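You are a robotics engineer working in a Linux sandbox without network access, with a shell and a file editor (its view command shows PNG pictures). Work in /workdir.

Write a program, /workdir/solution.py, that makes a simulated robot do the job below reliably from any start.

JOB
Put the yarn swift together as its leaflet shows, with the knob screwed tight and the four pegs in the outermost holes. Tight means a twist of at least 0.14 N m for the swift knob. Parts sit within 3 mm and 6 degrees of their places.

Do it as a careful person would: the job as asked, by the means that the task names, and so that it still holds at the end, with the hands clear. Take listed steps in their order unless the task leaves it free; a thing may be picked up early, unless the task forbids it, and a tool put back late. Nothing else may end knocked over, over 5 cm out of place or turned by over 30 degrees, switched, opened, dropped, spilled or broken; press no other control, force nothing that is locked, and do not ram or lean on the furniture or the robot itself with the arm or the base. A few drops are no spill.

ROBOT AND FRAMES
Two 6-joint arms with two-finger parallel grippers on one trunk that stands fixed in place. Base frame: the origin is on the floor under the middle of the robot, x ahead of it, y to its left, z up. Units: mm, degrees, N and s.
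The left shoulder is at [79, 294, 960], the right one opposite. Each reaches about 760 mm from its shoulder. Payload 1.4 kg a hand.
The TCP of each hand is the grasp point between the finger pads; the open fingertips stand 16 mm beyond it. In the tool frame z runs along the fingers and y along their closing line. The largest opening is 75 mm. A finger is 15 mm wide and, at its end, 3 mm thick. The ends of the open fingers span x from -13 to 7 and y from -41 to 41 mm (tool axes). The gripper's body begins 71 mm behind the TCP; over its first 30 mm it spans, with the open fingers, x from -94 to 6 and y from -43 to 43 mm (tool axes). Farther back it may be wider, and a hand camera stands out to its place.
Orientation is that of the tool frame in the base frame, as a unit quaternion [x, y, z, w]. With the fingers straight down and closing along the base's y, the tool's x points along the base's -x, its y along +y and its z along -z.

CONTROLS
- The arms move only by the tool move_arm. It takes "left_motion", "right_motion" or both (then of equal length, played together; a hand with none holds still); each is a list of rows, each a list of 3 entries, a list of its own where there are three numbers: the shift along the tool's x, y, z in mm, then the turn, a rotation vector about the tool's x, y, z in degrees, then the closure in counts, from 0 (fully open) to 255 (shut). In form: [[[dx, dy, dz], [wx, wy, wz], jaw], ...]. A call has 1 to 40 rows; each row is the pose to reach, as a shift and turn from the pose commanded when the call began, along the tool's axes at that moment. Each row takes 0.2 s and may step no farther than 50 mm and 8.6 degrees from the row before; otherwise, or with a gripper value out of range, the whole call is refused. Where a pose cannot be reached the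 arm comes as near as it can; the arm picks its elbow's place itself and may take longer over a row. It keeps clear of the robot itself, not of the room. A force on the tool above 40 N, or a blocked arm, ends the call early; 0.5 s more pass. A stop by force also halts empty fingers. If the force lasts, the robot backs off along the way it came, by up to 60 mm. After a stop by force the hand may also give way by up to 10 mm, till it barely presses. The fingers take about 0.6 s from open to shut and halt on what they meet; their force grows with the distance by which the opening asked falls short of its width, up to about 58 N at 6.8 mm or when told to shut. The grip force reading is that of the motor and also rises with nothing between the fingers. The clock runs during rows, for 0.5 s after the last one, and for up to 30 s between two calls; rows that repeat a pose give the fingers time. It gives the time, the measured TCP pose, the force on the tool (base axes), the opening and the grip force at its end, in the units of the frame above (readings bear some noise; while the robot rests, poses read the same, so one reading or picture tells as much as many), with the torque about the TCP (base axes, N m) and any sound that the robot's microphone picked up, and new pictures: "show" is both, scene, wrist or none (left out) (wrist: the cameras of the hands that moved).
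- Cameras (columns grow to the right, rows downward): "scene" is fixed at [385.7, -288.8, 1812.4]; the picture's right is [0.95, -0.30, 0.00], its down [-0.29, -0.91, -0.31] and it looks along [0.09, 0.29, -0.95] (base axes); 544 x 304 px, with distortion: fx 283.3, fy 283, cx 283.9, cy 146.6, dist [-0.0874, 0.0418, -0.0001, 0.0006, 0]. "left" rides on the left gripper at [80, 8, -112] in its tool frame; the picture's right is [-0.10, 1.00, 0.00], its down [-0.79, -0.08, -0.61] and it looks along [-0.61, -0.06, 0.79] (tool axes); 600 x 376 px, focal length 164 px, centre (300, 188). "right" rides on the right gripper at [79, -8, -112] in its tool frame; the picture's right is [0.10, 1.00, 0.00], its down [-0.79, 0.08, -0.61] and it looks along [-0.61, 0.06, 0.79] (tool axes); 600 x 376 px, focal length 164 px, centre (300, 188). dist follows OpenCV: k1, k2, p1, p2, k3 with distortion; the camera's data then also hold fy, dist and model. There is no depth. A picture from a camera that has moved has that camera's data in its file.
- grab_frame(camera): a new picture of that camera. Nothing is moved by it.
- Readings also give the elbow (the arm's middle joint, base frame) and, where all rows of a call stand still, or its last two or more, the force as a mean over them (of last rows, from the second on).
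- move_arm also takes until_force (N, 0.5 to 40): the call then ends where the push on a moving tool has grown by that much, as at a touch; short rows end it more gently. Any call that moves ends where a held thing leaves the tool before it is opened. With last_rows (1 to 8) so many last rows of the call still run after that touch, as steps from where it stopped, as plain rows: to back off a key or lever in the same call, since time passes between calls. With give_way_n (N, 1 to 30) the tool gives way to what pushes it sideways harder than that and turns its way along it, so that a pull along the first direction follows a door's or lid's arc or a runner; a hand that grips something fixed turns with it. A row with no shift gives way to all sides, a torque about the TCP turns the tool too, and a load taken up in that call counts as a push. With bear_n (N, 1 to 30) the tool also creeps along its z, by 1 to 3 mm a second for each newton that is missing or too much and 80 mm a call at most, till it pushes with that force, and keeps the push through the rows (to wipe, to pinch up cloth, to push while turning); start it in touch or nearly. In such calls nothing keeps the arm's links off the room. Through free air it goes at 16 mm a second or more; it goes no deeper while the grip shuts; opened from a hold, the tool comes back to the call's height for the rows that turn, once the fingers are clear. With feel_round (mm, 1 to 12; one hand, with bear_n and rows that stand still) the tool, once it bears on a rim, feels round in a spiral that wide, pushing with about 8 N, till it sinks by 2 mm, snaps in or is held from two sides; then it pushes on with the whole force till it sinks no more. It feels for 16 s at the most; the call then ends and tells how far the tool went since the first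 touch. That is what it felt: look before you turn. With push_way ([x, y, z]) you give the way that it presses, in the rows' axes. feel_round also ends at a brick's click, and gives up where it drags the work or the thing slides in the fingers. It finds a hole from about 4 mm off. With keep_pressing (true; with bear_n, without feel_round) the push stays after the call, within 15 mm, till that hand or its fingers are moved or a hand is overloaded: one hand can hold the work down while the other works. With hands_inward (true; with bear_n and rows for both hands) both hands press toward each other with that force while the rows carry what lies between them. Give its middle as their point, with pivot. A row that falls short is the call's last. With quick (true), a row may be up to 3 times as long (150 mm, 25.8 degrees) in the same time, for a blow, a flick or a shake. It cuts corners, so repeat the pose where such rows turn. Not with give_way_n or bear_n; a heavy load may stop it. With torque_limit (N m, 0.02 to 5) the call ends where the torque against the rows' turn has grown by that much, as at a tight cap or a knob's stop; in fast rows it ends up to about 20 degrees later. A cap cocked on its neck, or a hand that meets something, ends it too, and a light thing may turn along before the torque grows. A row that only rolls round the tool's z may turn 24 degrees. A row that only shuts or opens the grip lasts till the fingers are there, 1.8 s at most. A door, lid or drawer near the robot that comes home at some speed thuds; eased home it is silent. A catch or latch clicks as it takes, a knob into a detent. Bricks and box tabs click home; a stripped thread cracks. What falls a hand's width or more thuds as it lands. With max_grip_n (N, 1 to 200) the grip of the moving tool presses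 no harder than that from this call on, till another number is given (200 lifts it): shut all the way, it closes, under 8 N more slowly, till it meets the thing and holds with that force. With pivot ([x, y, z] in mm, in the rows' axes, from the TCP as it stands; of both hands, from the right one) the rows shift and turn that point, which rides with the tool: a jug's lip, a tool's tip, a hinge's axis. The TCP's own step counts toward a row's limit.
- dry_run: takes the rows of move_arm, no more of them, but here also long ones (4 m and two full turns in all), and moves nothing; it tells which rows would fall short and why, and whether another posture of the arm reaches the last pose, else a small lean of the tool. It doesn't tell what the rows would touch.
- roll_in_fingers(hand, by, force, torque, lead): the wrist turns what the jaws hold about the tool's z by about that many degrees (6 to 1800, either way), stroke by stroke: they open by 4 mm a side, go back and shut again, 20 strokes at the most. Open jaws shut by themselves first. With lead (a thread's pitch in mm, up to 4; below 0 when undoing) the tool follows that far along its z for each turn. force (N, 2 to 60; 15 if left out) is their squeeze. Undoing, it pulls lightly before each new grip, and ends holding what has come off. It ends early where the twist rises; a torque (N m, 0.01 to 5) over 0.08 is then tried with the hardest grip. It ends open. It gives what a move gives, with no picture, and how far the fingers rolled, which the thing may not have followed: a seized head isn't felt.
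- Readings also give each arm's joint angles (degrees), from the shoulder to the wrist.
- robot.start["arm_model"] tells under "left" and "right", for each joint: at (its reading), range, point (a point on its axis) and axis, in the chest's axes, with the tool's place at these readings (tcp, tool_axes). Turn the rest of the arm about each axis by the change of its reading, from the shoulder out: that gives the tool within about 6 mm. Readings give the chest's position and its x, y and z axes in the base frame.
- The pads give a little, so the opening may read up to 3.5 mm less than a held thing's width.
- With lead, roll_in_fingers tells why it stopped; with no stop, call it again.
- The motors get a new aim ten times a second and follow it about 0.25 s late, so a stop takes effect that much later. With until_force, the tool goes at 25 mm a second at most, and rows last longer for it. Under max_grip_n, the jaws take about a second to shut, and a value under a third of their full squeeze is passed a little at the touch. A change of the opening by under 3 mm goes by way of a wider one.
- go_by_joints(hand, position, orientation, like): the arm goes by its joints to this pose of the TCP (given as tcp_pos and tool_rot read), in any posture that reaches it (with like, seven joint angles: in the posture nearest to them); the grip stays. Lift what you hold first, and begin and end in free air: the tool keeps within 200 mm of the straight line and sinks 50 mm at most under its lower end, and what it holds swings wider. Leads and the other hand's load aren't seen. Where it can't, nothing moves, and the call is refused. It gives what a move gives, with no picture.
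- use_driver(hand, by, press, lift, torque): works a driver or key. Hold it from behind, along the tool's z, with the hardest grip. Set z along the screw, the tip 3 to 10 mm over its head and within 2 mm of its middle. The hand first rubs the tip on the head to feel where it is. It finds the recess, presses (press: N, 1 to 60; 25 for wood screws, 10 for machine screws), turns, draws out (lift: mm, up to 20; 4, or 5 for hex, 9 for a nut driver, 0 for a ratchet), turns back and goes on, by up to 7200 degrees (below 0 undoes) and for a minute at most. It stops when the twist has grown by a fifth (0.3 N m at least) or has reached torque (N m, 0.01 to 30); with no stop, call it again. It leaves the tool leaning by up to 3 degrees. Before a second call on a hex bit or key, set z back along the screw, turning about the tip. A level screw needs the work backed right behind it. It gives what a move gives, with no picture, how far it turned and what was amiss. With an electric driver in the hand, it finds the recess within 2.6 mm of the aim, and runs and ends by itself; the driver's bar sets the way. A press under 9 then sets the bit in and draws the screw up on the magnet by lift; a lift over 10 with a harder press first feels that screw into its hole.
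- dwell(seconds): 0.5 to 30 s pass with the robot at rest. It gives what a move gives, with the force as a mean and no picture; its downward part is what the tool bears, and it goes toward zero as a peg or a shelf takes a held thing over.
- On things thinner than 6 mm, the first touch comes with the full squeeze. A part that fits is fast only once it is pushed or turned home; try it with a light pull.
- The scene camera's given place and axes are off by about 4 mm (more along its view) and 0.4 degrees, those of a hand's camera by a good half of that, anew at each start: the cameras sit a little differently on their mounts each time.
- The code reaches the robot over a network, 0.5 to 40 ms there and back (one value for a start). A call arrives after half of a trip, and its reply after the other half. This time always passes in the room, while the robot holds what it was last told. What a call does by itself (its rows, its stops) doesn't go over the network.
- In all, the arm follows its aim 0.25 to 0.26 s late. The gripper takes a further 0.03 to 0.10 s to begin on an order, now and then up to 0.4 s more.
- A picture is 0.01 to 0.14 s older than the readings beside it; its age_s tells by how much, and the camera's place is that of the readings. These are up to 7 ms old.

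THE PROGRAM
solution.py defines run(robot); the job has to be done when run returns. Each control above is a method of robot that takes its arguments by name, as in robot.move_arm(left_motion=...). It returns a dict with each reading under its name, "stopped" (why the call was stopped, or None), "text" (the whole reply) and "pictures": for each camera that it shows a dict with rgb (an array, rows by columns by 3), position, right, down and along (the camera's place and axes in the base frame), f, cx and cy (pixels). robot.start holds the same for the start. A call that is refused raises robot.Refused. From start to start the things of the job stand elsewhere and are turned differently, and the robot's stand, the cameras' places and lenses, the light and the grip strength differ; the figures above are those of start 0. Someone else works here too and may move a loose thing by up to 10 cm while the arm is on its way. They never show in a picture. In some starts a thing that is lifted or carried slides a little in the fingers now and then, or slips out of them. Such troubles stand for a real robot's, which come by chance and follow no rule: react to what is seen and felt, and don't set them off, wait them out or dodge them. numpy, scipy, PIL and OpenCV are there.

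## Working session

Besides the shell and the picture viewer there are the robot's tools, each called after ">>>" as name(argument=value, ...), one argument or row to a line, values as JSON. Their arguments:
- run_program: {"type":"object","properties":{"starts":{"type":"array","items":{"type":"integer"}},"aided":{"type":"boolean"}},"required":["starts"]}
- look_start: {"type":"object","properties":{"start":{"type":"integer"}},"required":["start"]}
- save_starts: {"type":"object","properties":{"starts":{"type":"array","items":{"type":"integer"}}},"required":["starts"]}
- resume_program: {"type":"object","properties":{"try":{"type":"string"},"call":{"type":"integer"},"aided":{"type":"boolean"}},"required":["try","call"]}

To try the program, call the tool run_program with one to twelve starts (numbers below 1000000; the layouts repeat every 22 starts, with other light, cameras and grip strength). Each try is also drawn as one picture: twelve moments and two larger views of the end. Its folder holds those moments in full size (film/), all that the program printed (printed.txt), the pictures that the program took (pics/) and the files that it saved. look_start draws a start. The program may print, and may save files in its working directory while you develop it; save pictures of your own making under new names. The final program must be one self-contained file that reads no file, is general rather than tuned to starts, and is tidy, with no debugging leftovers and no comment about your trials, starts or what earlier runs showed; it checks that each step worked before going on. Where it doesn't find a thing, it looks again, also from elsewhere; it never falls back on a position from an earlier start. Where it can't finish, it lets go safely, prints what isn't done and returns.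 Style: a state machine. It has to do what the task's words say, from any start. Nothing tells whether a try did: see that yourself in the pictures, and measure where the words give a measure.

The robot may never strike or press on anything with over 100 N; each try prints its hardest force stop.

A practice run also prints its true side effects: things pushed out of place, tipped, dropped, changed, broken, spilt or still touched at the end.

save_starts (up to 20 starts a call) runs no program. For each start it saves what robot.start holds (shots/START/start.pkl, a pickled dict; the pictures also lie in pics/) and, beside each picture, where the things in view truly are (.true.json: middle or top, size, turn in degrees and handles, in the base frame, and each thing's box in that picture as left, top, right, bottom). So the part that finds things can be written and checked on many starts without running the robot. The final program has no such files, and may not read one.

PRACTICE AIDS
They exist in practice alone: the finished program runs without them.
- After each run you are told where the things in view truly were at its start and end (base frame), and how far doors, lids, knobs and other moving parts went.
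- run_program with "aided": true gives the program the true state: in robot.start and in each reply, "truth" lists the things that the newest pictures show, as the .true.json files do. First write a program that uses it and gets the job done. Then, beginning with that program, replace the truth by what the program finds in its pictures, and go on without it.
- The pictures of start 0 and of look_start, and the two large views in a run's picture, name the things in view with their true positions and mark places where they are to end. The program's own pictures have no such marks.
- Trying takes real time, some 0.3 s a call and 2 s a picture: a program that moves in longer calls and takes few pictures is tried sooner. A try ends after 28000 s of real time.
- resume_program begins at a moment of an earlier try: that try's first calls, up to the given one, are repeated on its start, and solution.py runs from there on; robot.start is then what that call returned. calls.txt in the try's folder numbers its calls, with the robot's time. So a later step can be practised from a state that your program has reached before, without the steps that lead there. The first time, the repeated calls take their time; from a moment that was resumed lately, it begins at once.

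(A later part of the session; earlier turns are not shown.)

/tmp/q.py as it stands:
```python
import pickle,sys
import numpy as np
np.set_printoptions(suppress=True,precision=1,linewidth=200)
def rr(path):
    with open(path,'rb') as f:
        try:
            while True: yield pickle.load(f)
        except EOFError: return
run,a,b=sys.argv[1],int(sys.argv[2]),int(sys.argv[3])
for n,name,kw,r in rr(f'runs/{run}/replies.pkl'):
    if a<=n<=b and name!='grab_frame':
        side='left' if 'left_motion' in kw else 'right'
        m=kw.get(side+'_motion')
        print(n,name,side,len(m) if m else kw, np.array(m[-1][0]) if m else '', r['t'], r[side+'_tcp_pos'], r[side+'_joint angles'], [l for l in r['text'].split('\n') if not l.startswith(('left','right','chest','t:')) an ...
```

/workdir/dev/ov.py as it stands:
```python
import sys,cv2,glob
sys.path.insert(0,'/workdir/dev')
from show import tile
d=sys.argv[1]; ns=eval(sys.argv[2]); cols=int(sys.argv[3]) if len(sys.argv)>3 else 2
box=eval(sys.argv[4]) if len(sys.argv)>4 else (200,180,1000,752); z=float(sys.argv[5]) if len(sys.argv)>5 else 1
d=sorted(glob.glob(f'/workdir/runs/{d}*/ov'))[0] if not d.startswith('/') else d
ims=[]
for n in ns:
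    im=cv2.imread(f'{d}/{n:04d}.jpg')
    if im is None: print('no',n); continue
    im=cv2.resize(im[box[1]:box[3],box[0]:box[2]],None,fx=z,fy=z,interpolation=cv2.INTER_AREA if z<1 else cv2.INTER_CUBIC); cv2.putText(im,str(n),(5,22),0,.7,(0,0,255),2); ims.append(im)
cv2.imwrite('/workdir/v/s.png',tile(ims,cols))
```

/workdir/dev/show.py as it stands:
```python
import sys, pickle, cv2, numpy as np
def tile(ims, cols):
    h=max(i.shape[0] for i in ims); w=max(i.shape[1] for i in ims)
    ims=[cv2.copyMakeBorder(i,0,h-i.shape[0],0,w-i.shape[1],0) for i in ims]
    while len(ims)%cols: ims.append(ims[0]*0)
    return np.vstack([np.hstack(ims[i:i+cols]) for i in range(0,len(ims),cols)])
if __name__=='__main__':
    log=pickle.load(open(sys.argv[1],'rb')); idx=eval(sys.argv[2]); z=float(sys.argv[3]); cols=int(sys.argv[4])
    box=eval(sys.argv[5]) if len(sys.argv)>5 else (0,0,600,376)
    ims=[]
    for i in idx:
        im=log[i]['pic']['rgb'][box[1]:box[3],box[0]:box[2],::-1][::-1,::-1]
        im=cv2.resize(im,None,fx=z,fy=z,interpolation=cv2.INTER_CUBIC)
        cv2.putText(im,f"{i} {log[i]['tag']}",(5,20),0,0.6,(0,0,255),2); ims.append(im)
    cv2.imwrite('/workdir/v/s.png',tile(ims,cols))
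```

```bash
cd /workdir && python dev/ov.py 050_start73 "[665,667,669,676,683,685]" 2 "(0,0,1200,752)" 0.62 && python /tmp/q.py 050_start73 680 692 2>&1 | cut -c1-250
```

```text
681 move_arm left 13 [ 241.9    7.7 -128.8] 1195.3 [285.3, 425.9, 973.3] [-27.2, -4.3, 0.0, 109.3, 64.3, 86.5, -26.1] [] {'stopped': None}
682 move_arm right 14 [-82.9 265.1   4.1] 1198.7 [413.9, -275.2, 970.5] [7.2, 28.4, 0.0, 71.3, 80.5, 92.2, -17.5] [] {'stopped': None}
684 move_arm right 12 [-63.6  88.3  18.4] 1202.2 [435.0, -169.8, 947.4] [18.9, 19.3, 0.0, 88.9, 54.8, 80.0, -39.2] [] {'stopped': None}
686 move_arm right 4 [0. 0. 0.] 1205.0 [434.9, -169.8, 947.3] [18.9, 19.3, 0.0, 88.9, 54.8, 80.0, -39.2] ['heard: thud'] {'stopped': None, 'heard': 'thud'}
687 move_arm right 6 [-19.2  -4.  -56.2] 1206.8 [433.9, -170.7, 1007.2] [18.8, 19.9, 0.0, 74.4, 69.0, 80.0, -39.3] [] {'stopped': None}
688 move_arm right 18 [367.6   0.  -95.5] 1211.1 [247.8, -494.7, 974.4] [-42.4, 0.7, 0.0, 104.4, 66.5, 90.3, -21.9] [] {'stopped': None}
689 move_arm left 19 [ -83.8 -390.9  129.3] 1215.6 [396.6, 45.8, 854.5] [35.4, 44.4, 0.0, 71.3, 61.2, 89.0, 12.4] [] {'stopped': None}
691 move_arm left 7 [ 6.2  1.8 24.7] 1217.9 [397.0, 45.2, 833.4] [35.6, 46.2, 0.0, 73.1, 57.9, 88.7, 10.0] [] {'stopped': None}
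```

View /workdir/v/s.png

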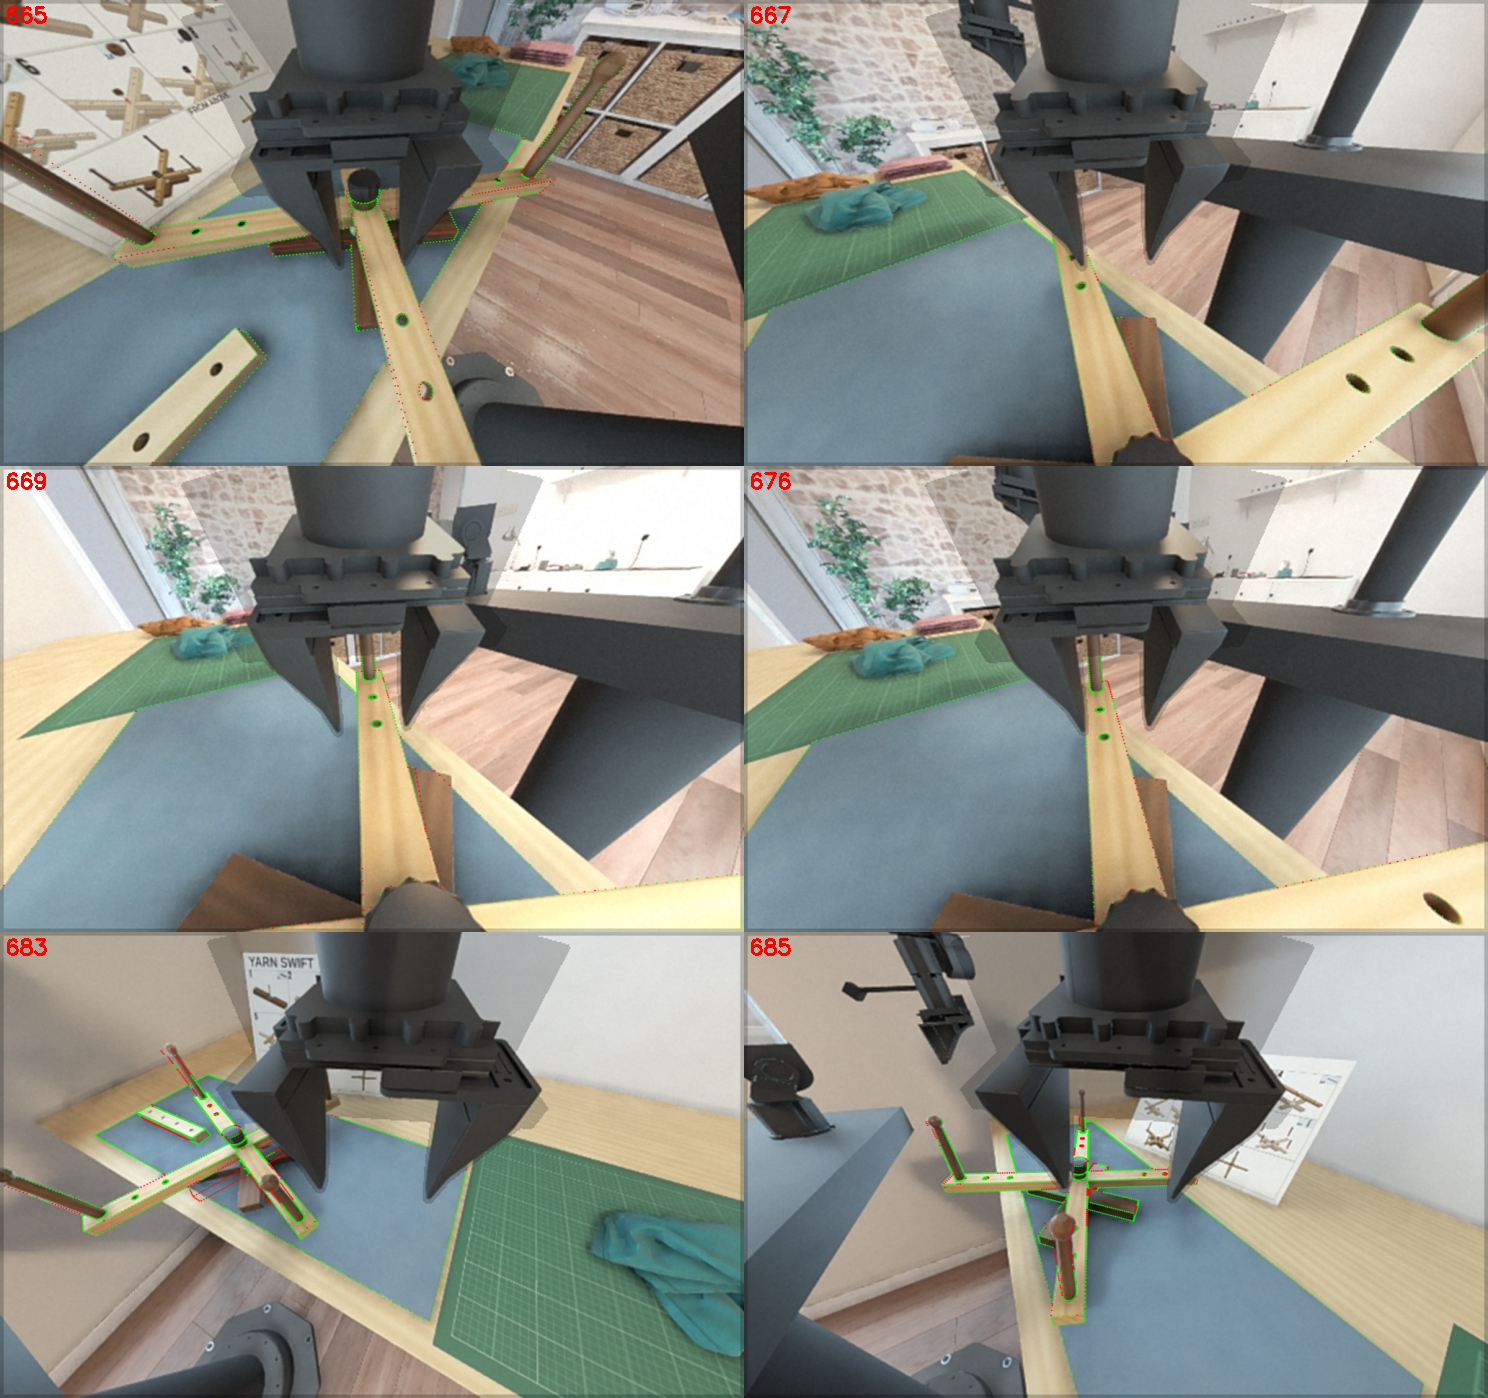

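```bash
cd /workdir && python dev/ov.py 050_start73 "[690,699,706,708]" 2 "(0,0,1200,752)" 0.62; sed -n '680,692p' runs/050_start73/calls.txt | cut -c1-200; grep -h 'heard' runs/0[45]*/log.txt | awk '{$1=""; print}' | sort | uniq -c | sort -rn | head -20
```

```text
680 1191.8 s grab_frame
681 1195.3 s move_arm
682 1198.7 s move_arm
683 1198.7 s grab_frame
684 1202.2 s move_arm
685 1202.3 s grab_frame
686 1205.0 s move_arm
687 1206.8 s move_arm
688 1211.1 s move_arm
689 1215.6 s move_arm
690 1215.7 s grab_frame
691 1217.9 s move_arm
692 1217.9 s grab_frame
      1  back_off TEXT ['heard: thud']
```

View /workdir/v/s.png

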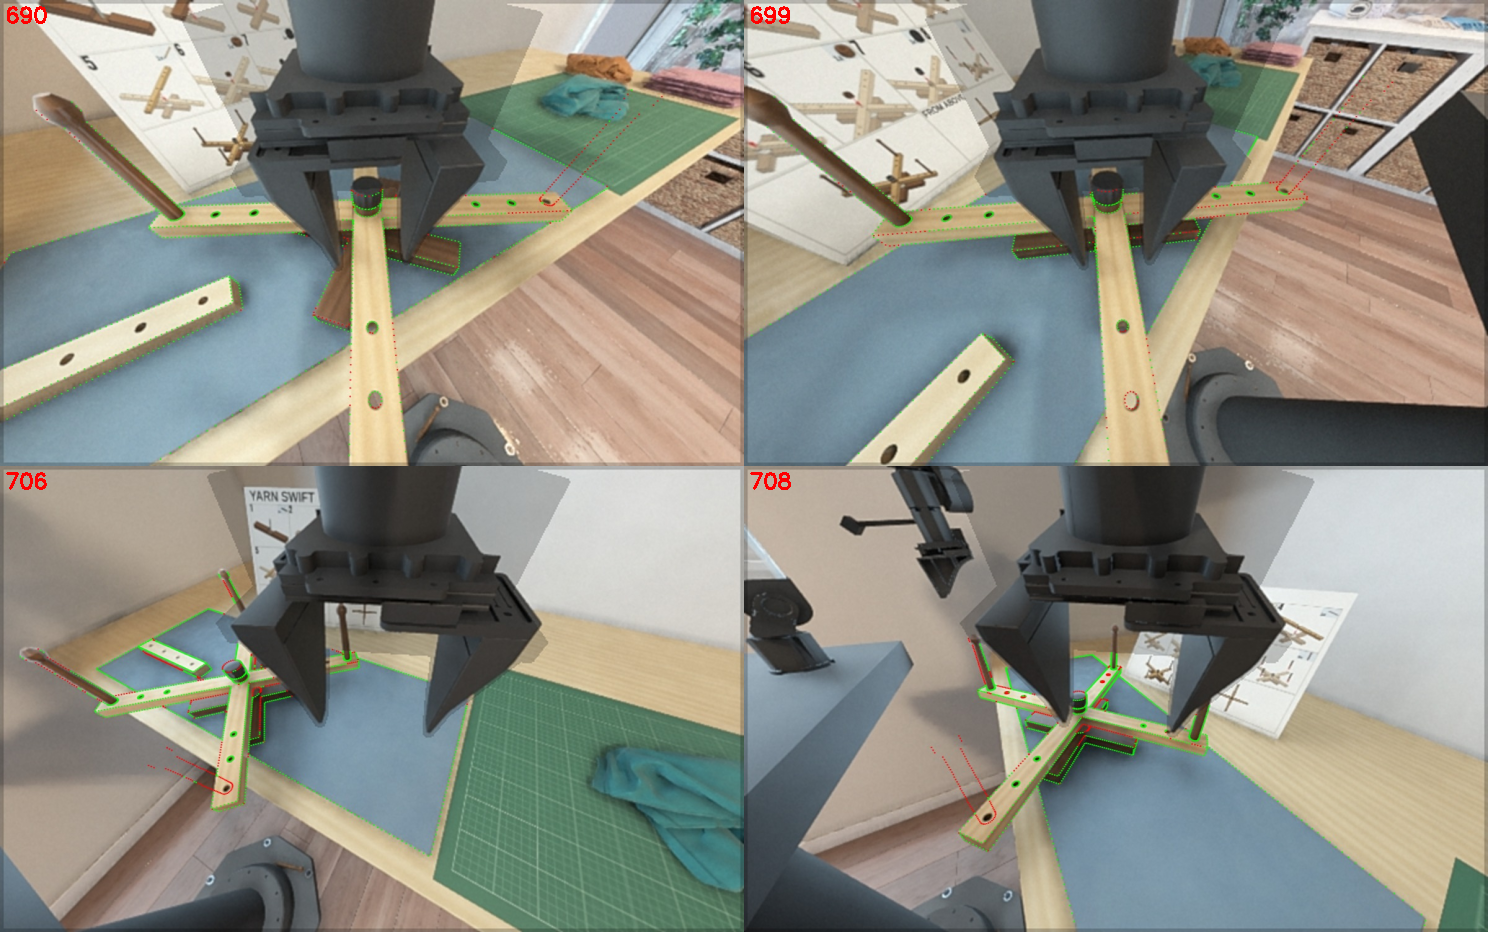

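```bash
cd /workdir && python - <<'EOF'
import cv2, numpy as np
def crop(n,x0,y0,x1,y1,z):
    im=cv2.imread(f'runs/050_start73/ov/{n:04d}.jpg')[y0:y1,x0:x1]
    im=cv2.resize(im,(360,360),interpolation=cv2.INTER_CUBIC); cv2.putText(im,str(n),(5,20),0,.7,(0,0,255),2); return im
a=[crop(665,720,50,1000,330,3),crop(669,500,240,700,440,3),crop(676,470,240,670,440,3),crop(683,360,340,560,540,3)]
b=[crop(685,420,430,640,650,3),crop(678,0,0,1200,752,1),crop(680,0,0,1200,752,1),crop(667,450,230,700,480,3)]
cv2.imwrite('v/s.png',np.vstack([np.hstack(a),np.hstack(b)]))
EOF
```

```text
(no output)
```

View /workdir/v/s.png

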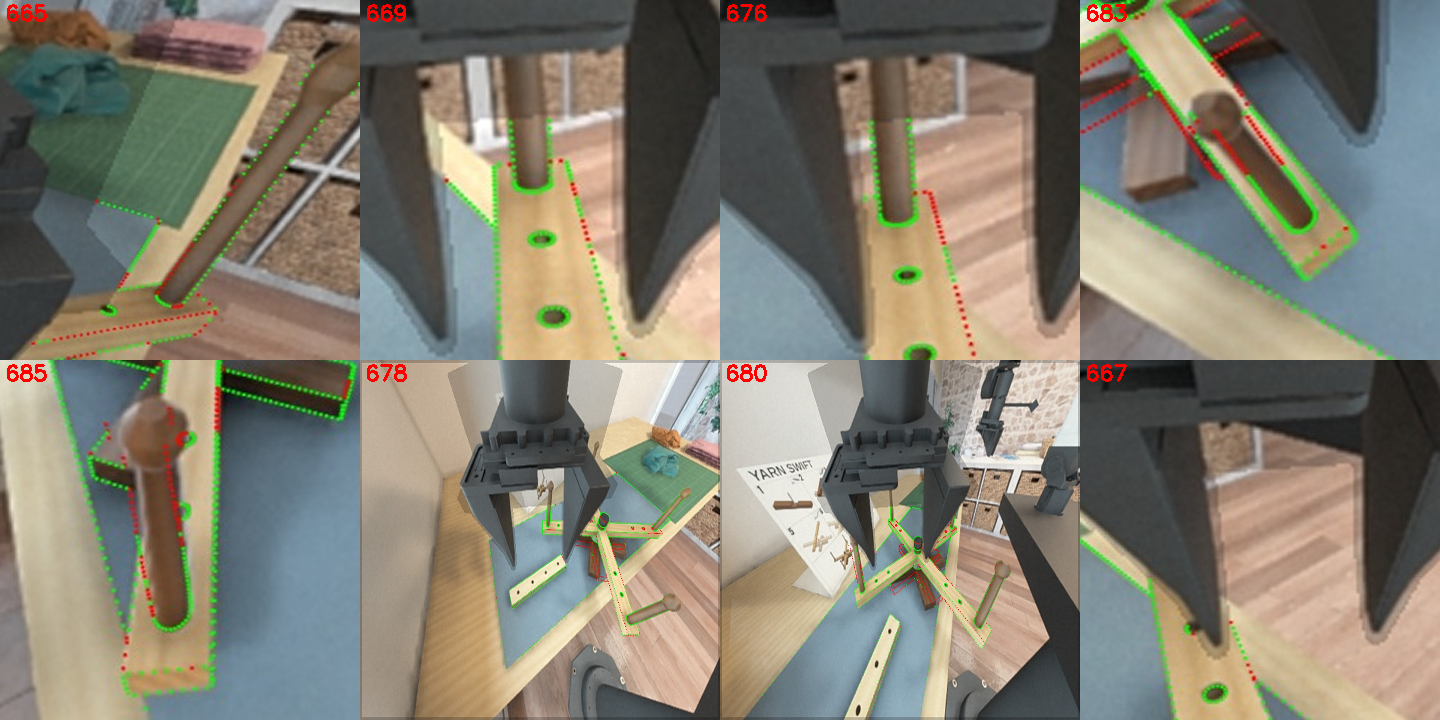

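```bash
cd /workdir; wc -l src/*.py; cat src/80_job.py
```

```text
  132 src/10_math.py
  182 src/20_shapes.py
  218 src/30_vision.py
  359 src/40_hand.py
  203 src/50_bench.py
  242 src/60_find.py
  397 src/70_skills.py
  258 src/80_job.py
 1991 total
# -------------------------------------------------------------------------------------- the job

STACK = dict(foot=0, spacer=20, lower=42, upper=42, washer=60, knob=72)
ANY_YAW = np.arange(0, 360, 15.)
EASY = 5.5
TRIES = 10


class Job(Worker):
    """The leaflet's steps as a state machine: each state is a method that returns the next one."""

    def __init__(self, robot):
        super().__init__(robot)
        self.done, self.failures, self.moves = set(), collections.Counter(), collections.Counter()
        self.step, self.trouble = 'survey', None
        self.plan = self.holder = self.place = None

    def run(self):
        """Step through the states. No error gets past here, so that the hands never stay shut on a part."""
        state = self.begin
        while state:
            try:
                state = state()
            except Exception as trouble:
                self.trouble = trouble
                self.failures[self.step] += 1
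                spare = TRIES - self.failures[self.step]
                state = self.recover if spare > 0 else self.give_up if spare > -4 else None
        if self.left_to_do():
            print(f'Not done: {", ".join(self.left_to_do())}; {self.trouble}.')

    def left_to_do(self):
        return [step for step in ('survey', *STACK, 'tightening', *PEGS, 'inspection') if step not in self.done]

    def mouth(self):
        """How far over its seat the present part meets the bolt or the hole."""
        return PIN if self.step in PEGS else BOLT_TIP - STACK[self.step] - NOTCH.get(self.step, 0)

    def seat(self):
        """The world pose planned for the present part."""
        return self.holder.world() @ self.place

    def seated(self, part):
        """The present part on its seat; the knob may be at any height of the thread, the lower arm at any yaw."""
        if self.step == 'knob':
            return above(self.seat(), np.clip(part.T[2, 3] - STACK['knob'], 0, self.mouth()))
        if self.step == 'lower':
            return self.on_bolt(STACK['lower'], bearing(part.world()[:3, 0]))
        return self.seat()

    def seats(self):
        """Where the present part may go: what it would ride on, its pose on that, and a cost."""
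        base, lower, upper = (self.things[name] for name in ('base', 'lower', 'upper'))
        if self.step in PEGS:
            taken = [self.things[peg].world()[:3, 3] for peg in PEGS if peg in self.done]
            return [(arm, pose(spin(Z, yaw), (x, 0, arm.shape.height - PIN)), 0)
                    for arm in (lower, upper) for x in (-OUTER_HOLE, OUTER_HOLE) for yaw in ANY_YAW
                    if all(norm(apply(arm.world(), X * x) - place) > 20 for place in taken)]
        if self.step in ('foot', 'upper'):
            return [(base if self.step == 'foot' else lower, pose(spin(Z, yaw)), 0) for yaw in (90, 270)]
        if self.step == 'lower':
            aside = 105 if upper.world()[1, 3] > 0 else 75
            return [(base, inv(base.world()) @ self.on_bolt(STACK['lower'], yaw), abs(wrap(yaw - aside, 180)) / 5)
                    for yaw in ANY_YAW if self.arms_clear(np.array([yaw]))]
        return [(base, pose(spin(Z, yaw), Z * STACK[self.step]), 0) for yaw in ANY_YAW]

    def arms_clear(self, yaws):
        """Whether the crossed arms pass everything that isn't part of the swift at these yaws."""
        base, arms = self.things['base'], [self.things['lower'], self.things['upper']]
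        cross = self.on_bolt(STACK['lower'], np.r_[yaws, yaws + 90])
        own = self.riders(base) + arms
        return self.gaps(apply(cross, SHAPES['lower'].hull()), own).min() > 6

    def planned(self):
        """Work out how to take the present part to a seat; tells whether there is a way."""
        holders, places, costs = zip(*self.seats())
        seats = np.array([holder.world() @ place for holder, place in zip(holders, places)])
        lift = self.mouth() + NOTCH.get(self.step, 0) + 10
        variety = self.failures[self.step] // 2 * 3
        self.plan = self.best_plan(self.things[self.step], seats, lift, np.array(costs), variety)
        if self.plan:
            self.holder, self.place = holders[self.plan.seat], places[self.plan.seat]
        return self.plan is not None

    def skew(self):
        """By how much the arms have to turn to lie over the feet."""
        lower, upper = self.things['lower'], self.things['upper']
        play = wrap(bearing(upper.T[:3, 0]), 90) if upper.parent is lower else 0
        return -wrap(bearing(lower.T[:3, 0]) + play / 2, 90)

    def may_turn(self, angle):
        yaw = bearing(self.things['lower'].world()[:3, 0])
        return self.arms_clear(yaw + np.linspace(0, angle, 2 + int(abs(angle) / 3)))

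    def turn_by(self, angle):
        """Turn the arms by about an angle, in as many goes as it takes."""
        lower = self.things['lower']
        for _ in range(6):
            before = bearing(lower.T[:3, 0])
            self.turn_arms(angle)
            angle -= wrap(bearing(lower.T[:3, 0]) - before)
            if abs(angle) < 8:
                return

    def entered(self, hand):
        """Whether the held part has got onto the bolt or into its hole."""
        miss = self.miss(hand, self.seat)
        return norm(miss[:2]) < 5 and miss[2] < self.mouth() - 5

    def regain(self, part):
        """Look for a lost part from above: first where it was, with what it rides on, then everywhere."""
        bottom = part.lineage()[-1]
        hand = self.hands[int(part.world()[1, 3] < 0)]
        riders = self.riders(bottom)
        for _ in itertools.islice(self.overlook(hand), 1, 2):
            for sigma in ((6, 6, 0, 0, 0, 4), (35, 35, 0, 0, 0, 18)) if len(riders) > 1 else ():
                fit = self.look(hand, bottom, sigma)
                if fit and fit.match(*riders) > .6:
                    if fit.shown(part) < 5 or fit.match(part) > .35:
                        return
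                    bottom = part
                    break
        self.search(next(name for name, thing in self.things.items() if thing is bottom))

    # The states

    def begin(self):
        """Find the parts."""
        self.survey()
        self.done.add('survey')
        return self.choose

    def choose(self):
        """Go on with the first step that isn't done."""
        if not self.left_to_do():
            return self.withdraw
        self.step = self.left_to_do()[0]
        return dict(survey=self.begin, tightening=self.screw_down, inspection=self.inspect).get(self.step, self.fetch)

    def fetch(self):
        """Pick the present part up, if a hand can take it to its place with ease."""
        if self.step not in self.things:
            self.search(self.step)
        if not self.planned() or self.plan.cost > EASY + 7 * self.moves[self.step]:
            return self.bring_in_reach
        self.pick(self.plan)
        return self.insert

    def bring_in_reach(self):
        """Turn the arms out of the way, or draw a far bar nearer."""
        lower, part, plan = self.things['lower'], self.things[self.step], self.plan
        self.moves[self.step] += 1
        if self.moves[self.step] < 6:
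            now = lower.T
            for angle in sorted(self.skew() + np.arange(-90, 91, 22.5), key=lambda a: abs(a) - 40 * (a == self.skew())):
                if 'lower' in self.done and abs(angle) > 8 and self.may_turn(angle):
                    lower.T = now @ pose(spin(Z, angle))
                    helps, lower.T = self.planned() and (plan is None or self.plan.cost < plan.cost - 3), now
                    if helps and (self.plan.cost < EASY or not part.shape.boxes):
                        self.turn_by(angle)
                        return self.fetch
            if part.shape.boxes and self.pull(part):
                return self.fetch
        if plan is None:
            raise Trouble(f'no hand can take the {self.step} to its place')
        return self.fetch

    def insert(self):
        """Bring the held part to its seat and let go."""
        hand = self.plan.hand
        if self.step in PEGS:
            self.plug(hand, self.seat, self.holder)
        elif self.step == 'knob':
            self.catch_thread(hand, self.mouth())
        else:
            self.thread(hand, self.seat, self.mouth())
        self.let_go(hand, self.holder)
        return self.verify

    def verify(self):
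        """See that the part sits where it belongs now that it is let go."""
        hand, part = self.plan.hand, self.plan.part
        part.put(self.seated(part), self.holder, (.6, .6, .8, .7, .7, 1))
        with self.rocking(self.holder):
            self.sight(hand, part, (1, 1, 4, 1, 1, 2))
        self.leave(hand, part)
        if norm((part.world() - self.seated(part))[:3, 3]) > 4.5 or lean(part.T) > 6:
            raise Trouble(f'the {self.step} does not sit right')
        part.put(self.seated(part), self.holder, (.6, .6, .3, *[.7 * (self.step in PEGS)] * 2, 0))
        self.done.add(self.step)
        return self.choose

    def screw_down(self):
        """Turn the knob tight."""
        self.tighten()
        self.done.add('tightening')
        return self.choose

    def inspect(self):
        """Turn the arms over the feet and look the swift over from both sides."""
        for _ in range(4):
            if abs(self.skew()) < 1.7:
                break
            self.turn_arms(self.skew())
        views = [view for hand in self.hands for view in itertools.islice(self.overlook(hand), 1, 2)]
        self.find_feet(views)
        fit = Fit(views, list(self.things.values()), (2,))
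        for name in ('foot', 'lower', 'upper', 'knob', *PEGS):
            if fit.shown(self.things[name]) > 8 and fit.match(self.things[name]) < .3:
                raise Trouble(f'the {name} does not show in its place')
        if abs(self.skew()) > 3:
            raise Trouble('the arms do not lie over the feet')
        self.done.add('inspection')
        return self.choose

    def recover(self):
        """After a trouble: go on with a part that is still held, else draw back and find what is lost."""
        lost = self.trouble.part if isinstance(self.trouble, Lost) else None
        for hand in self.hands:
            part = hand.load
            if part and hand.width < part.shape.width - 6:
                part.put(upright(above(part.world(), BOARD_TOP - part.world()[2, 3])), None, 0)
                hand.load, lost = None, part
            elif part and self.failures[self.step] % 2 and lost is None:
                return self.insert
            elif part and self.entered(hand):
                self.let_go(hand, self.holder)
                return self.verify
            elif part and self.step in PEGS:
                return self.insert
            elif part:
                self.put_back(hand)
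                lost = part
            self.back_off(hand)
        if lost:
            self.regain(lost)
        return self.choose

    def withdraw(self):
        """End with the hands clear."""
        for hand in self.hands:
            self.park(hand)

    def give_up(self):
        """Leave a held part on the bolt or in its hole if it has got that far, else put it back."""
        for hand in self.hands:
            part = hand.load
            if part and self.entered(hand):
                self.let_go(hand, self.holder)
                self.leave(hand, part)
            elif part:
                self.put_back(hand)
            self.back_off(hand)
        return self.withdraw


def run(robot):
    Job(robot).run()
```

```bash
cd /workdir; cat src/70_skills.py
```

```text
# --------------------------------------------------------------------------------------- skills

SLIDE = np.array([3., .3, 3., 1., 4., 1.])
LOOSE = np.array([5., 5., 1.5, 3., 3., 2.])
STRIDE = 20
SNUG_TWIST, LEAST_TWIST, AMPLE_TWIST = .08, .17, .22
CIRCLES = spin(Z, np.arange(1, 25) * 30.)[:, :2, 0] * np.interp(range(24), (-1, 2, 20, 23), (0, 1, 1, 0))[:, None]
ROSETTE = spin(Z, np.arange(1, 31) * 6.)[:, :, 0] * np.sin(np.arange(1, 31) * np.pi / 6)[:, None]


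class Lost(Trouble):
    """A part is not where it was thought to be."""

    def __init__(self, part):
        super().__init__(f'the {part.kind} is not where it was')
        self.part = part


class Worker(Finder):
    """What the hands can do with the parts."""

    def sight(self, hand, part, doubt=SLIDE):
        """Look at a part: it has to show where it is thought to be, unless something hides that place."""
        for width in (1, 2.5):
            fit, riders = self.look(hand, part, np.multiply(doubt, width)), self.riders(part)
            if fit and (fit.shown(*riders) < 2 or fit.match(*riders) > (.25 if part is hand.load else .37)):
                return
        raise Lost(part)

    @staticmethod
    def check_place(part, planned):
        """Give a plan up if the part turns out to lie elsewhere; if far off, it has to be sought anew."""
        moved = norm(part.world()[:3, 3] - planned[:3, 3])
        if moved > 6:
            raise Lost(part) if moved > 20 else Trouble(f'the {part.kind} lies elsewhere')

    def pick(self, plan):
        """Close in on a part, looking on the way, and pinch it."""
        hand, part = plan.hand, plan.part
        first, clear = part.world(), part.shape.height - plan.grasp[2, 3] + 24

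        def grasp(height=0.):
            return self.within_reach(hand, above(part.world() @ plan.grasp, height))

        self.make_room(hand)
        self.travel(hand, grasp(clear + 22), part.shape.width + FINGER_ROOM)
        for height in (clear, 0, 0, 0):
            self.sight(hand, part, FREE * 1.5 if part.parent else LOOSE)
            self.check_place(part, first)
            miss = hand.T[:3, 3] - grasp()[:3, 3]
            if norm(miss[:2]) < 2 and -2 < miss[2] < 1.2:
                break
            hand.line(grasp(height), 8, trim=IN_AIR)
        hand.grip(0, rows=6)
        if not -4 < hand.width - part.shape.width < 6:
            raise Lost(part)
        part.doubt(ON_PLANE * 1.5)
        self.sight(hand, part, FREE * 2)
        hand.origin = hand.T
        part.put(part.world(), hand.node, 0)
        rolled = np.degrees(np.arcsin(plan.grasp[2, 1])) * np.sign(plan.grasp[1, 1])
        hand.load, hand.hold = part, about(apply(part.T, Z * 9), spin(part.T[:3, 0], rolled / 2)) @ part.T

    def let_go(self, hand, parent=None):
        """Open the fingers; the part rides on the parent from now on."""
        part, hand.load = hand.load, None
        part.put(part.world(), parent, FREE * 1.5)
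        hand.grip(part.shape.width + 12)

    def leave(self, hand, part):
        """Lift the open fingers clear of a part."""
        top = apply(part.world(), part.shape.hull())[:, 2].max()
        self.rise(hand, max(top + 34 - hand.T[2, 3], 10))

    def put_back(self, hand):
        """Set the held part down where it was taken from."""
        part = hand.load
        if norm(hand.T[:2, 3] - hand.origin[:2, 3]) > 15:
            self.rise(hand, max(BOARD_TOP + BOLT_TIP + 12 - part.world()[2, 3], 10))
            self.travel(hand, self.within_reach(hand, above(hand.origin, 30)))
        hand.trace(between(hand.T, hand.origin, eased(40, 4)))
        self.let_go(hand)
        self.leave(hand, part)

    def back_off(self, hand):
        """Open the fingers and lift them from among the things."""
        if hand.adrift or self.clearance(hand.T, hand.width) < 15:
            hand.grip(min(hand.width + 12, OPEN))
            self.rise(hand, 60)

    def miss(self, hand, seat):
        """Where the held part is, seen from its seat."""
        return untwist(inv(seat()) @ hand.load.world())

    def hover(self, hand, seat, height, offset=1.3, turn=3.):
        """Bring the held part to just above a height over its seat, to within an offset and a turn."""
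        part = hand.load
        for margin in (9, 5, 4, 4, 4):
            self.sight(hand, part)
            miss = self.miss(hand, seat)
            if norm(miss[:2]) < offset and abs(miss[5]) < turn and miss[2] < height + 11:
                break
            hand.line(above(seat(), height + margin) @ inv(part.T), 4, trim=IN_AIR)

    def approach(self, hand, seat, mouth):
        """Carry the held part over its seat; it meets bolt or hole `mouth` mm above that."""
        if norm(self.miss(hand, seat)[:2]) > 15:
            self.rise(hand, 25)
            self.travel(hand, self.within_reach(hand, above(seat(), mouth + 22) @ inv(hand.load.T)))
        else:
            self.rise(hand, max(mouth + 6 - self.miss(hand, seat)[2], 4))
        self.hover(hand, seat, mouth)

    def feel(self, hand, seat, height, size):
        """Lead the held part to and fro over the bolt's tip, with so light a touch that it slides."""
        heights = height + np.linspace(.5, -3.5, len(ROSETTE))
        hand.trace(above(shift(size * ROSETTE) @ seat(), heights) @ inv(hand.load.T), trim=SLIDING)

    def wiggle(self, hand, seat, height, size):
        """Press the held part down and work it round the bolt, rocking it as it goes."""
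        way = twist(CIRCLES @ [(size + 4, 0, 0, 0, 2, 0), (0, size + 4, 0, 2, 0, 0)])
        tools = above(seat(), height + 9) @ way @ shift(-9 * Z) @ inv(hand.load.T)
        hand.trace(self.within_reach(hand, tools), push=-3 * Z, at=seat()[:3, 3])

    def let_down(self, hand, seat, goal):
        """Lower the held part to a height over its seat, or till it sticks: short steps keep the force low."""
        height = self.miss(hand, seat)[2]
        while True:
            step = max(height - 9, goal)
            hand.line(above(seat(), step) @ inv(hand.load.T), 4)
            last, height = height, self.miss(hand, seat)[2]
            if step == goal or last - height < 2:
                return

    def sink(self, hand, seat, goal, search=None, sizes=(), slack=0.):
        """Get the held part down to a height over its seat, searching where it sticks; tells whether it got there.

        Each search adds some slack to the height that will do.
        """
        for searches, size in enumerate((*sizes, None)):
            self.let_down(hand, seat, goal - 3)
            self.sight(hand, hand.load)
            miss = self.miss(hand, seat)
            if norm(miss[:2]) > 7:
                break
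            if miss[2] < goal + 2.5 + slack * searches:
                return True
            if size:
                search(hand, seat, miss[2], size)
        return False

    def thread(self, hand, seat, mouth):
        """Get the hole of the held part over the bolt and slide it down to its seat."""
        for _ in range(4):
            miss = self.miss(hand, seat)
            if miss[2] > mouth - 12 or norm(miss[:2]) > 7:
                self.approach(hand, seat, mouth)
                if not self.sink(hand, seat, mouth - 6.5, self.feel, (3, 4)):
                    continue
            if hand.load.kind in NOTCH:
                if not self.sink(hand, seat, 25):
                    continue
                self.hover(hand, seat, 10, 4, .6)
            if self.sink(hand, seat, 0, self.wiggle, (3, 5), 1.7):
                return
        raise Trouble(f'the {hand.load.kind} does not go down the bolt')

    def catch_thread(self, hand, mouth):
        """Set the held knob on the bolt and turn it till a light pull no longer lifts it."""
        knob, rim = hand.load, mouth
        first, last = self.stroke(hand, inv(knob.T))
        sweep = min(first - last, 70)

        def seat(turned=0.):
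            return self.on_bolt(BOLT_TIP - mouth, start - turned)

        def height():
            self.look(hand)
            return self.miss(hand, seat)[2]

        for start in last + sweep + (first - last - sweep) * np.array([.4, 0, .8]):
            self.approach(hand, seat, mouth)
            hand.line(above(seat(), rim - 5) @ inv(knob.T), 3)
            level = height()
            for size in (2.5, 3.5, 4.5):
                if level > rim - 1.7:
                    sliding = shift(size * ROSETTE) @ above(seat(), rim - 4)
                    hand.trace(sliding @ inv(knob.T), push=-1.5 * Z, trim=SLIDING)
                    level = height()
            turn = above(seat(sweep * eased(sweep, 8)), level) @ inv(knob.T)
            hand.trace(turn, push=-5 * Z)
            level = height()
            hand.trace(above(hand.T, 3 * eased(3, 3)), push=3 * Z)
            if height() < level + 2.5 and norm(self.miss(hand, seat)[:2]) < 4:
                hand.trace(above(seat(sweep), [level]) @ inv(knob.T))
                return
            rim = np.clip(level, mouth - 3, mouth + 3)
        raise Trouble('the knob does not catch the thread')

    @staticmethod
    @contextlib.contextmanager
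    def rocking(bar):
        """For the time of a look, allow for a bar being pushed down at one end."""
        known = bar.cov
        bar.doubt((0, 0, 0, 0, 1, 0))
        try:
            yield
        finally:
            bar.T, bar.cov = upright(bar.T), known

    def plug(self, hand, seat, arm):
        """Sweep the held peg's pin over the hole till it drops in, and push it home."""
        peg, sweep = hand.load, 3.5 * np.sin(np.linspace(0, 2 * np.pi, 13)[1:])

        def measure():
            """The peg's offset from the hole, and how far it stands over its seat."""
            with self.rocking(arm):
                self.sight(hand, arm, (0, 0, 0, 0, 2, 0))
                offset = (peg.world() - seat())[:3, 3] * (1, 1, 0)
                return offset, self.miss(hand, seat)[2] if norm(offset) < 4 else np.inf

        depth = measure()[1] if norm(self.miss(hand, seat)[:3]) < PIN else np.inf
        for _ in range(3):
            if depth > 11.5:
                self.approach(hand, seat, PIN)
                hand.line(above(seat(), 9) @ inv(peg.T), 3)
            along, across = arm.world()[:3, :2].T
            aim_off = np.zeros(3)
            for aside in np.outer((0, 0, 1.3, -1.3), across):
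                if depth > 11.5:
                    hand.trace(shift(np.outer(sweep, along) + aside + aim_off) @ above(seat(), 9) @ inv(peg.T))
                    offset, depth = measure()
                    aim_off = np.clip(aim_off + .7 * (aside - offset), -3.5, 3.5)
            for push in (3, 6):
                if depth < 11.5:
                    hand.line(above(seat(), -push) @ inv(peg.T), 3)
                    depth = measure()[1]
                    if depth < push:
                        return
        raise Trouble('the peg does not go into its hole')

    def pull(self, part):
        """Hook the shut fingers behind a bar that lies far off and draw it nearer; tells whether that could be done."""
        T, best, ways = part.world(), None, np.arange(0, 130, STRIDE)
        inward = T[:3, 1] * -np.sign(T[0, 1])

        def stride(start, offset):
            """The bar's pose after one more stride: off its middle, the hook also turns it."""
            turn = np.degrees(STRIDE / part.shape.length) * np.tanh(offset / 30) * np.cross(T[:3, 0], inward)[2] * 1.3
            return shift(inward * STRIDE) @ about(apply(start, X * offset), spin(Z, turn)) @ start

        def free(at):
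            return self.gaps(apply(above(at, np.array([8, 45])), part.shape.hull()), [part]).min() > 3

        offset, heading, pitch, roll = grid(range(-200, 201, 20), range(-30, 31, 15), range(30, 56, 5), (-90, 0, 90)).T
        R = aim(bearing(-inward) + heading, pitch) @ spin(Z, roll)
        behind = part.shape.width / 2 + 5 + 15 * np.tan(np.radians(pitch + 8))
        starts = pose(R, T[:3, 3] + np.outer(offset, T[:3, 0]) - np.outer(behind, inward) + Z * 3.5 - R @ (2, 0, 16))
        for hand in self.hands:
            room = np.minimum(hand.calibration.inverse(starts)[1], hand.calibration.inverse(above(starts, 22))[1])
            cost = np.where(room > 4, 14 / np.maximum(room, 4) + abs(offset) / 30 + pitch / 12, np.inf)
            for i in np.argsort(cost):
                if cost[i] - ways[-1] / 15 >= (best[0] if best else np.inf):
                    break
                if self.clearance(starts[i], 0) > -2.5 and free(stride(T, offset[i])):
                    clear = self.clearance(above(shift(np.outer(ways + 6, inward)) @ starts[i], 3), 0, [part]) > 2
                    way = ways[np.cumprod(clear) > 0].max(initial=0)
                    if way and (best is None or cost[i] - way / 15 < best[0]):
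                        best = cost[i] - way / 15, hand, starts[i], offset[i], way
        if best is None:
            return False
        _, hand, start, offset, way = best
        self.make_room(hand)
        self.travel(hand, self.within_reach(hand, above(start, 40)), 0)
        for height in (20, 0, 0, 0):
            self.sight(hand, part, ON_PLANE * 5)
            self.check_place(part, T)
            if hand.T[2, 3] < start[2, 3] + 1.5:
                break
            hand.line(above(start, height), 8)
        gone = 0
        while gone < way and free(stride(part.world(), offset)):
            gone += STRIDE
            hand.line(shift(inward * (gone + 5) - Z * 2) @ start, 7, push=inward * 2 - Z * 3)
            part.put(stride(part.world(), offset), None, (3, 1, 0, 0, 0, 0))
            part.doubt((0, 5, 0, 0, 0, 2.5), part.world() @ shift(X * offset))
            self.look(hand, part, ON_PLANE * 6)
        hand.line(self.within_reach(hand, shift(inward * (gone - 6) + Z * 25) @ start))
        self.sight(hand, part, (6, 20, 0, 0, 0, 5))
        return True

    def turn_arms(self, angle):
        """Straddle a spoke with the fingers and lead it round the bolt; a pinch at the end keeps it from coasting."""
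        lower, best = self.things['lower'], None
        turning = self.riders(lower)
        spokes = [0, 180] + [90, 270] * (self.things['upper'] in turning)
        spoke, radius, heading, pitch = grid(spokes, (80, 110, 140), (0, 180), range(-10, 41, 10)).T
        R = aim(heading, pitch)
        holds = pose(spin(Z, spoke)) @ pose(R, np.outer(radius, X) + Z * 6 - R @ (2, 0, 16))
        for share in (1, 2, 3, 4):
            arc = lower.world() @ pose(spin(Z, np.linspace(0, angle / share, 7)))[:, None] @ holds
            for hand in self.hands:
                room = np.minimum(hand.calibration.inverse(arc)[1].min(0),
                                  hand.calibration.inverse(above(arc[[0, -1]], 25))[1].min(0))
                cost = np.where(room > 6, 40 / np.maximum(room, 6) + abs(pitch - 15) / 30 - radius / 100, np.inf)
                for i in np.argsort(cost):
                    if cost[i] >= (best[0] if best else np.inf):
                        break
                    if self.clearance(arc[0, i], 46) > 1 and self.clearance(arc[:, i], 46, turning).min() > 4:
                        best = cost[i], hand, holds[i]
            if best:
                break
        else:
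            raise Trouble('no hand can turn the arms')
        _, hand, hold = best
        self.make_room(hand)
        self.travel(hand, self.within_reach(hand, above(lower.world() @ hold, 40)), 46)
        for height in (18, 0):
            self.sight(hand, lower, Z_TURN * 4)
            hand.line(above(lower.world() @ hold, height), 8)
        hand.grip(33)
        arc = lower.world() @ pose(spin(Z, angle / share * eased(abs(angle / share), 5)))
        hand.trace(arc @ hold)
        lower.T = lower.T @ pose(spin(Z, angle / share))
        lower.doubt(Z_TURN * 2)
        self.things['base'].doubt(ON_PLANE * 2)
        hand.grip(0, 10, rows=5)
        hand.grip(44)
        self.rise(hand, 35)
        self.sight(hand, lower, Z_TURN * 8)

    def on_bolt(self, height, yaw=0.):
        """An upright pose on the bolt, at a height over the board."""
        return shift(self.things['base'].world()[:3, 3] + Z * height) @ pose(spin(Z, yaw))

    def stroke(self, hand, hold):
        """The first and last yaw of the widest clockwise turn of the knob that a hand can follow."""
        ahead = bearing(self.on_bolt(0)[:3, 3] - hand.kinematics.points[0]) - bearing(-hold[:3, 0])
        yaws = ahead + np.arange(-90, 91, 4)
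        tools = self.on_bolt(72, yaws) @ hold
        room = np.minimum(hand.calibration.inverse(tools)[1], hand.calibration.inverse(above(tools, 20))[1] + 4)
        blocked = np.flatnonzero(np.r_[1, (room < 10) | (self.clearance(tools, 44, [self.things['knob']]) < 1), 1])
        i = np.argmax(np.diff(blocked))
        return yaws[max(blocked[i + 1] - 2, 0)], yaws[blocked[i]]

    def tighten(self):
        """Screw the knob down, stroke by stroke, till it takes more than the twist that is asked.

        The twist is the torque beyond what the free strokes read, which is the friction of the wrist.
        """
        knob, base = self.things['knob'], self.things['base']

        def merit(option):
            _, hold, first, last = option
            return min(first - last, 160) - 60 * abs(hold[2, 0] + .25)

        holds = above(grasps('knob')[0][:26:2], 2)
        hand, hold, first, last = max(((hand, hold, *self.stroke(hand, hold)) for hand in self.hands for hold in holds),
                                      key=merit)
        if first - last < 24:
            raise Trouble('no hand can turn the knob')

        def tools(start, end, rate=7.5):
            return self.on_bolt(knob.T[2, 3], np.linspace(start, end, int(abs(end - start) / rate) + 2)[1:]) @ hold

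        self.make_room(hand)
        self.travel(hand, self.within_reach(hand, self.on_bolt(knob.T[2, 3] + 35, first) @ hold), 46)
        yaw, snug, idle = first, False, [.06]
        for _ in range(int(3200 / (first - last)) + 6):
            base.doubt((1, 1, 0, 0, 0, 6 if snug else 2))
            self.sight(hand, knob, FREE * 2)
            hand.line(self.on_bolt(knob.T[2, 3], yaw) @ hold, 6)
            hand.grip(0, 22 if snug else 13, rows=3)
            if abs(hand.width - knob.shape.width) > 4:
                raise Trouble('the fingers did not meet the knob')
            pieces = int((first - last) / (46 if knob.T[2, 3] > 73.5 else 16)) + 1
            for end in yaw - np.arange(6, 19, 3) if snug else np.linspace(first, last, pieces + 1)[1:]:
                hand.trace(tools(yaw, end, 3 if snug else 7.5), push=-5 * Z)
                knob.T[2, 3] = max(knob.T[2, 3] - (yaw - end) / 360, 72.5)
                yaw, torque = end, hand.torque[2] - np.median(idle)
                if torque > (AMPLE_TWIST if snug else SNUG_TWIST):
                    break
                idle += [] if snug else [hand.torque[2]]
            if snug and torque > LEAST_TWIST:
                hand.trace(tools(yaw, yaw), 2, jaw=jaw_for(46))
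                self.rise(hand, 35)
                self.sight(hand, knob, FREE)
                self.find_feet([self.view])
                return
            snug = torque > SNUG_TWIST
            back = (first + last) / 2 + 10 if snug else first
            hand.trace(tools(yaw, back), 3, jaw=jaw_for(46))
            yaw = back
            knob.doubt((0, 0, .3, 0, 0, 0))
        raise Trouble('the knob does not get tight')
```

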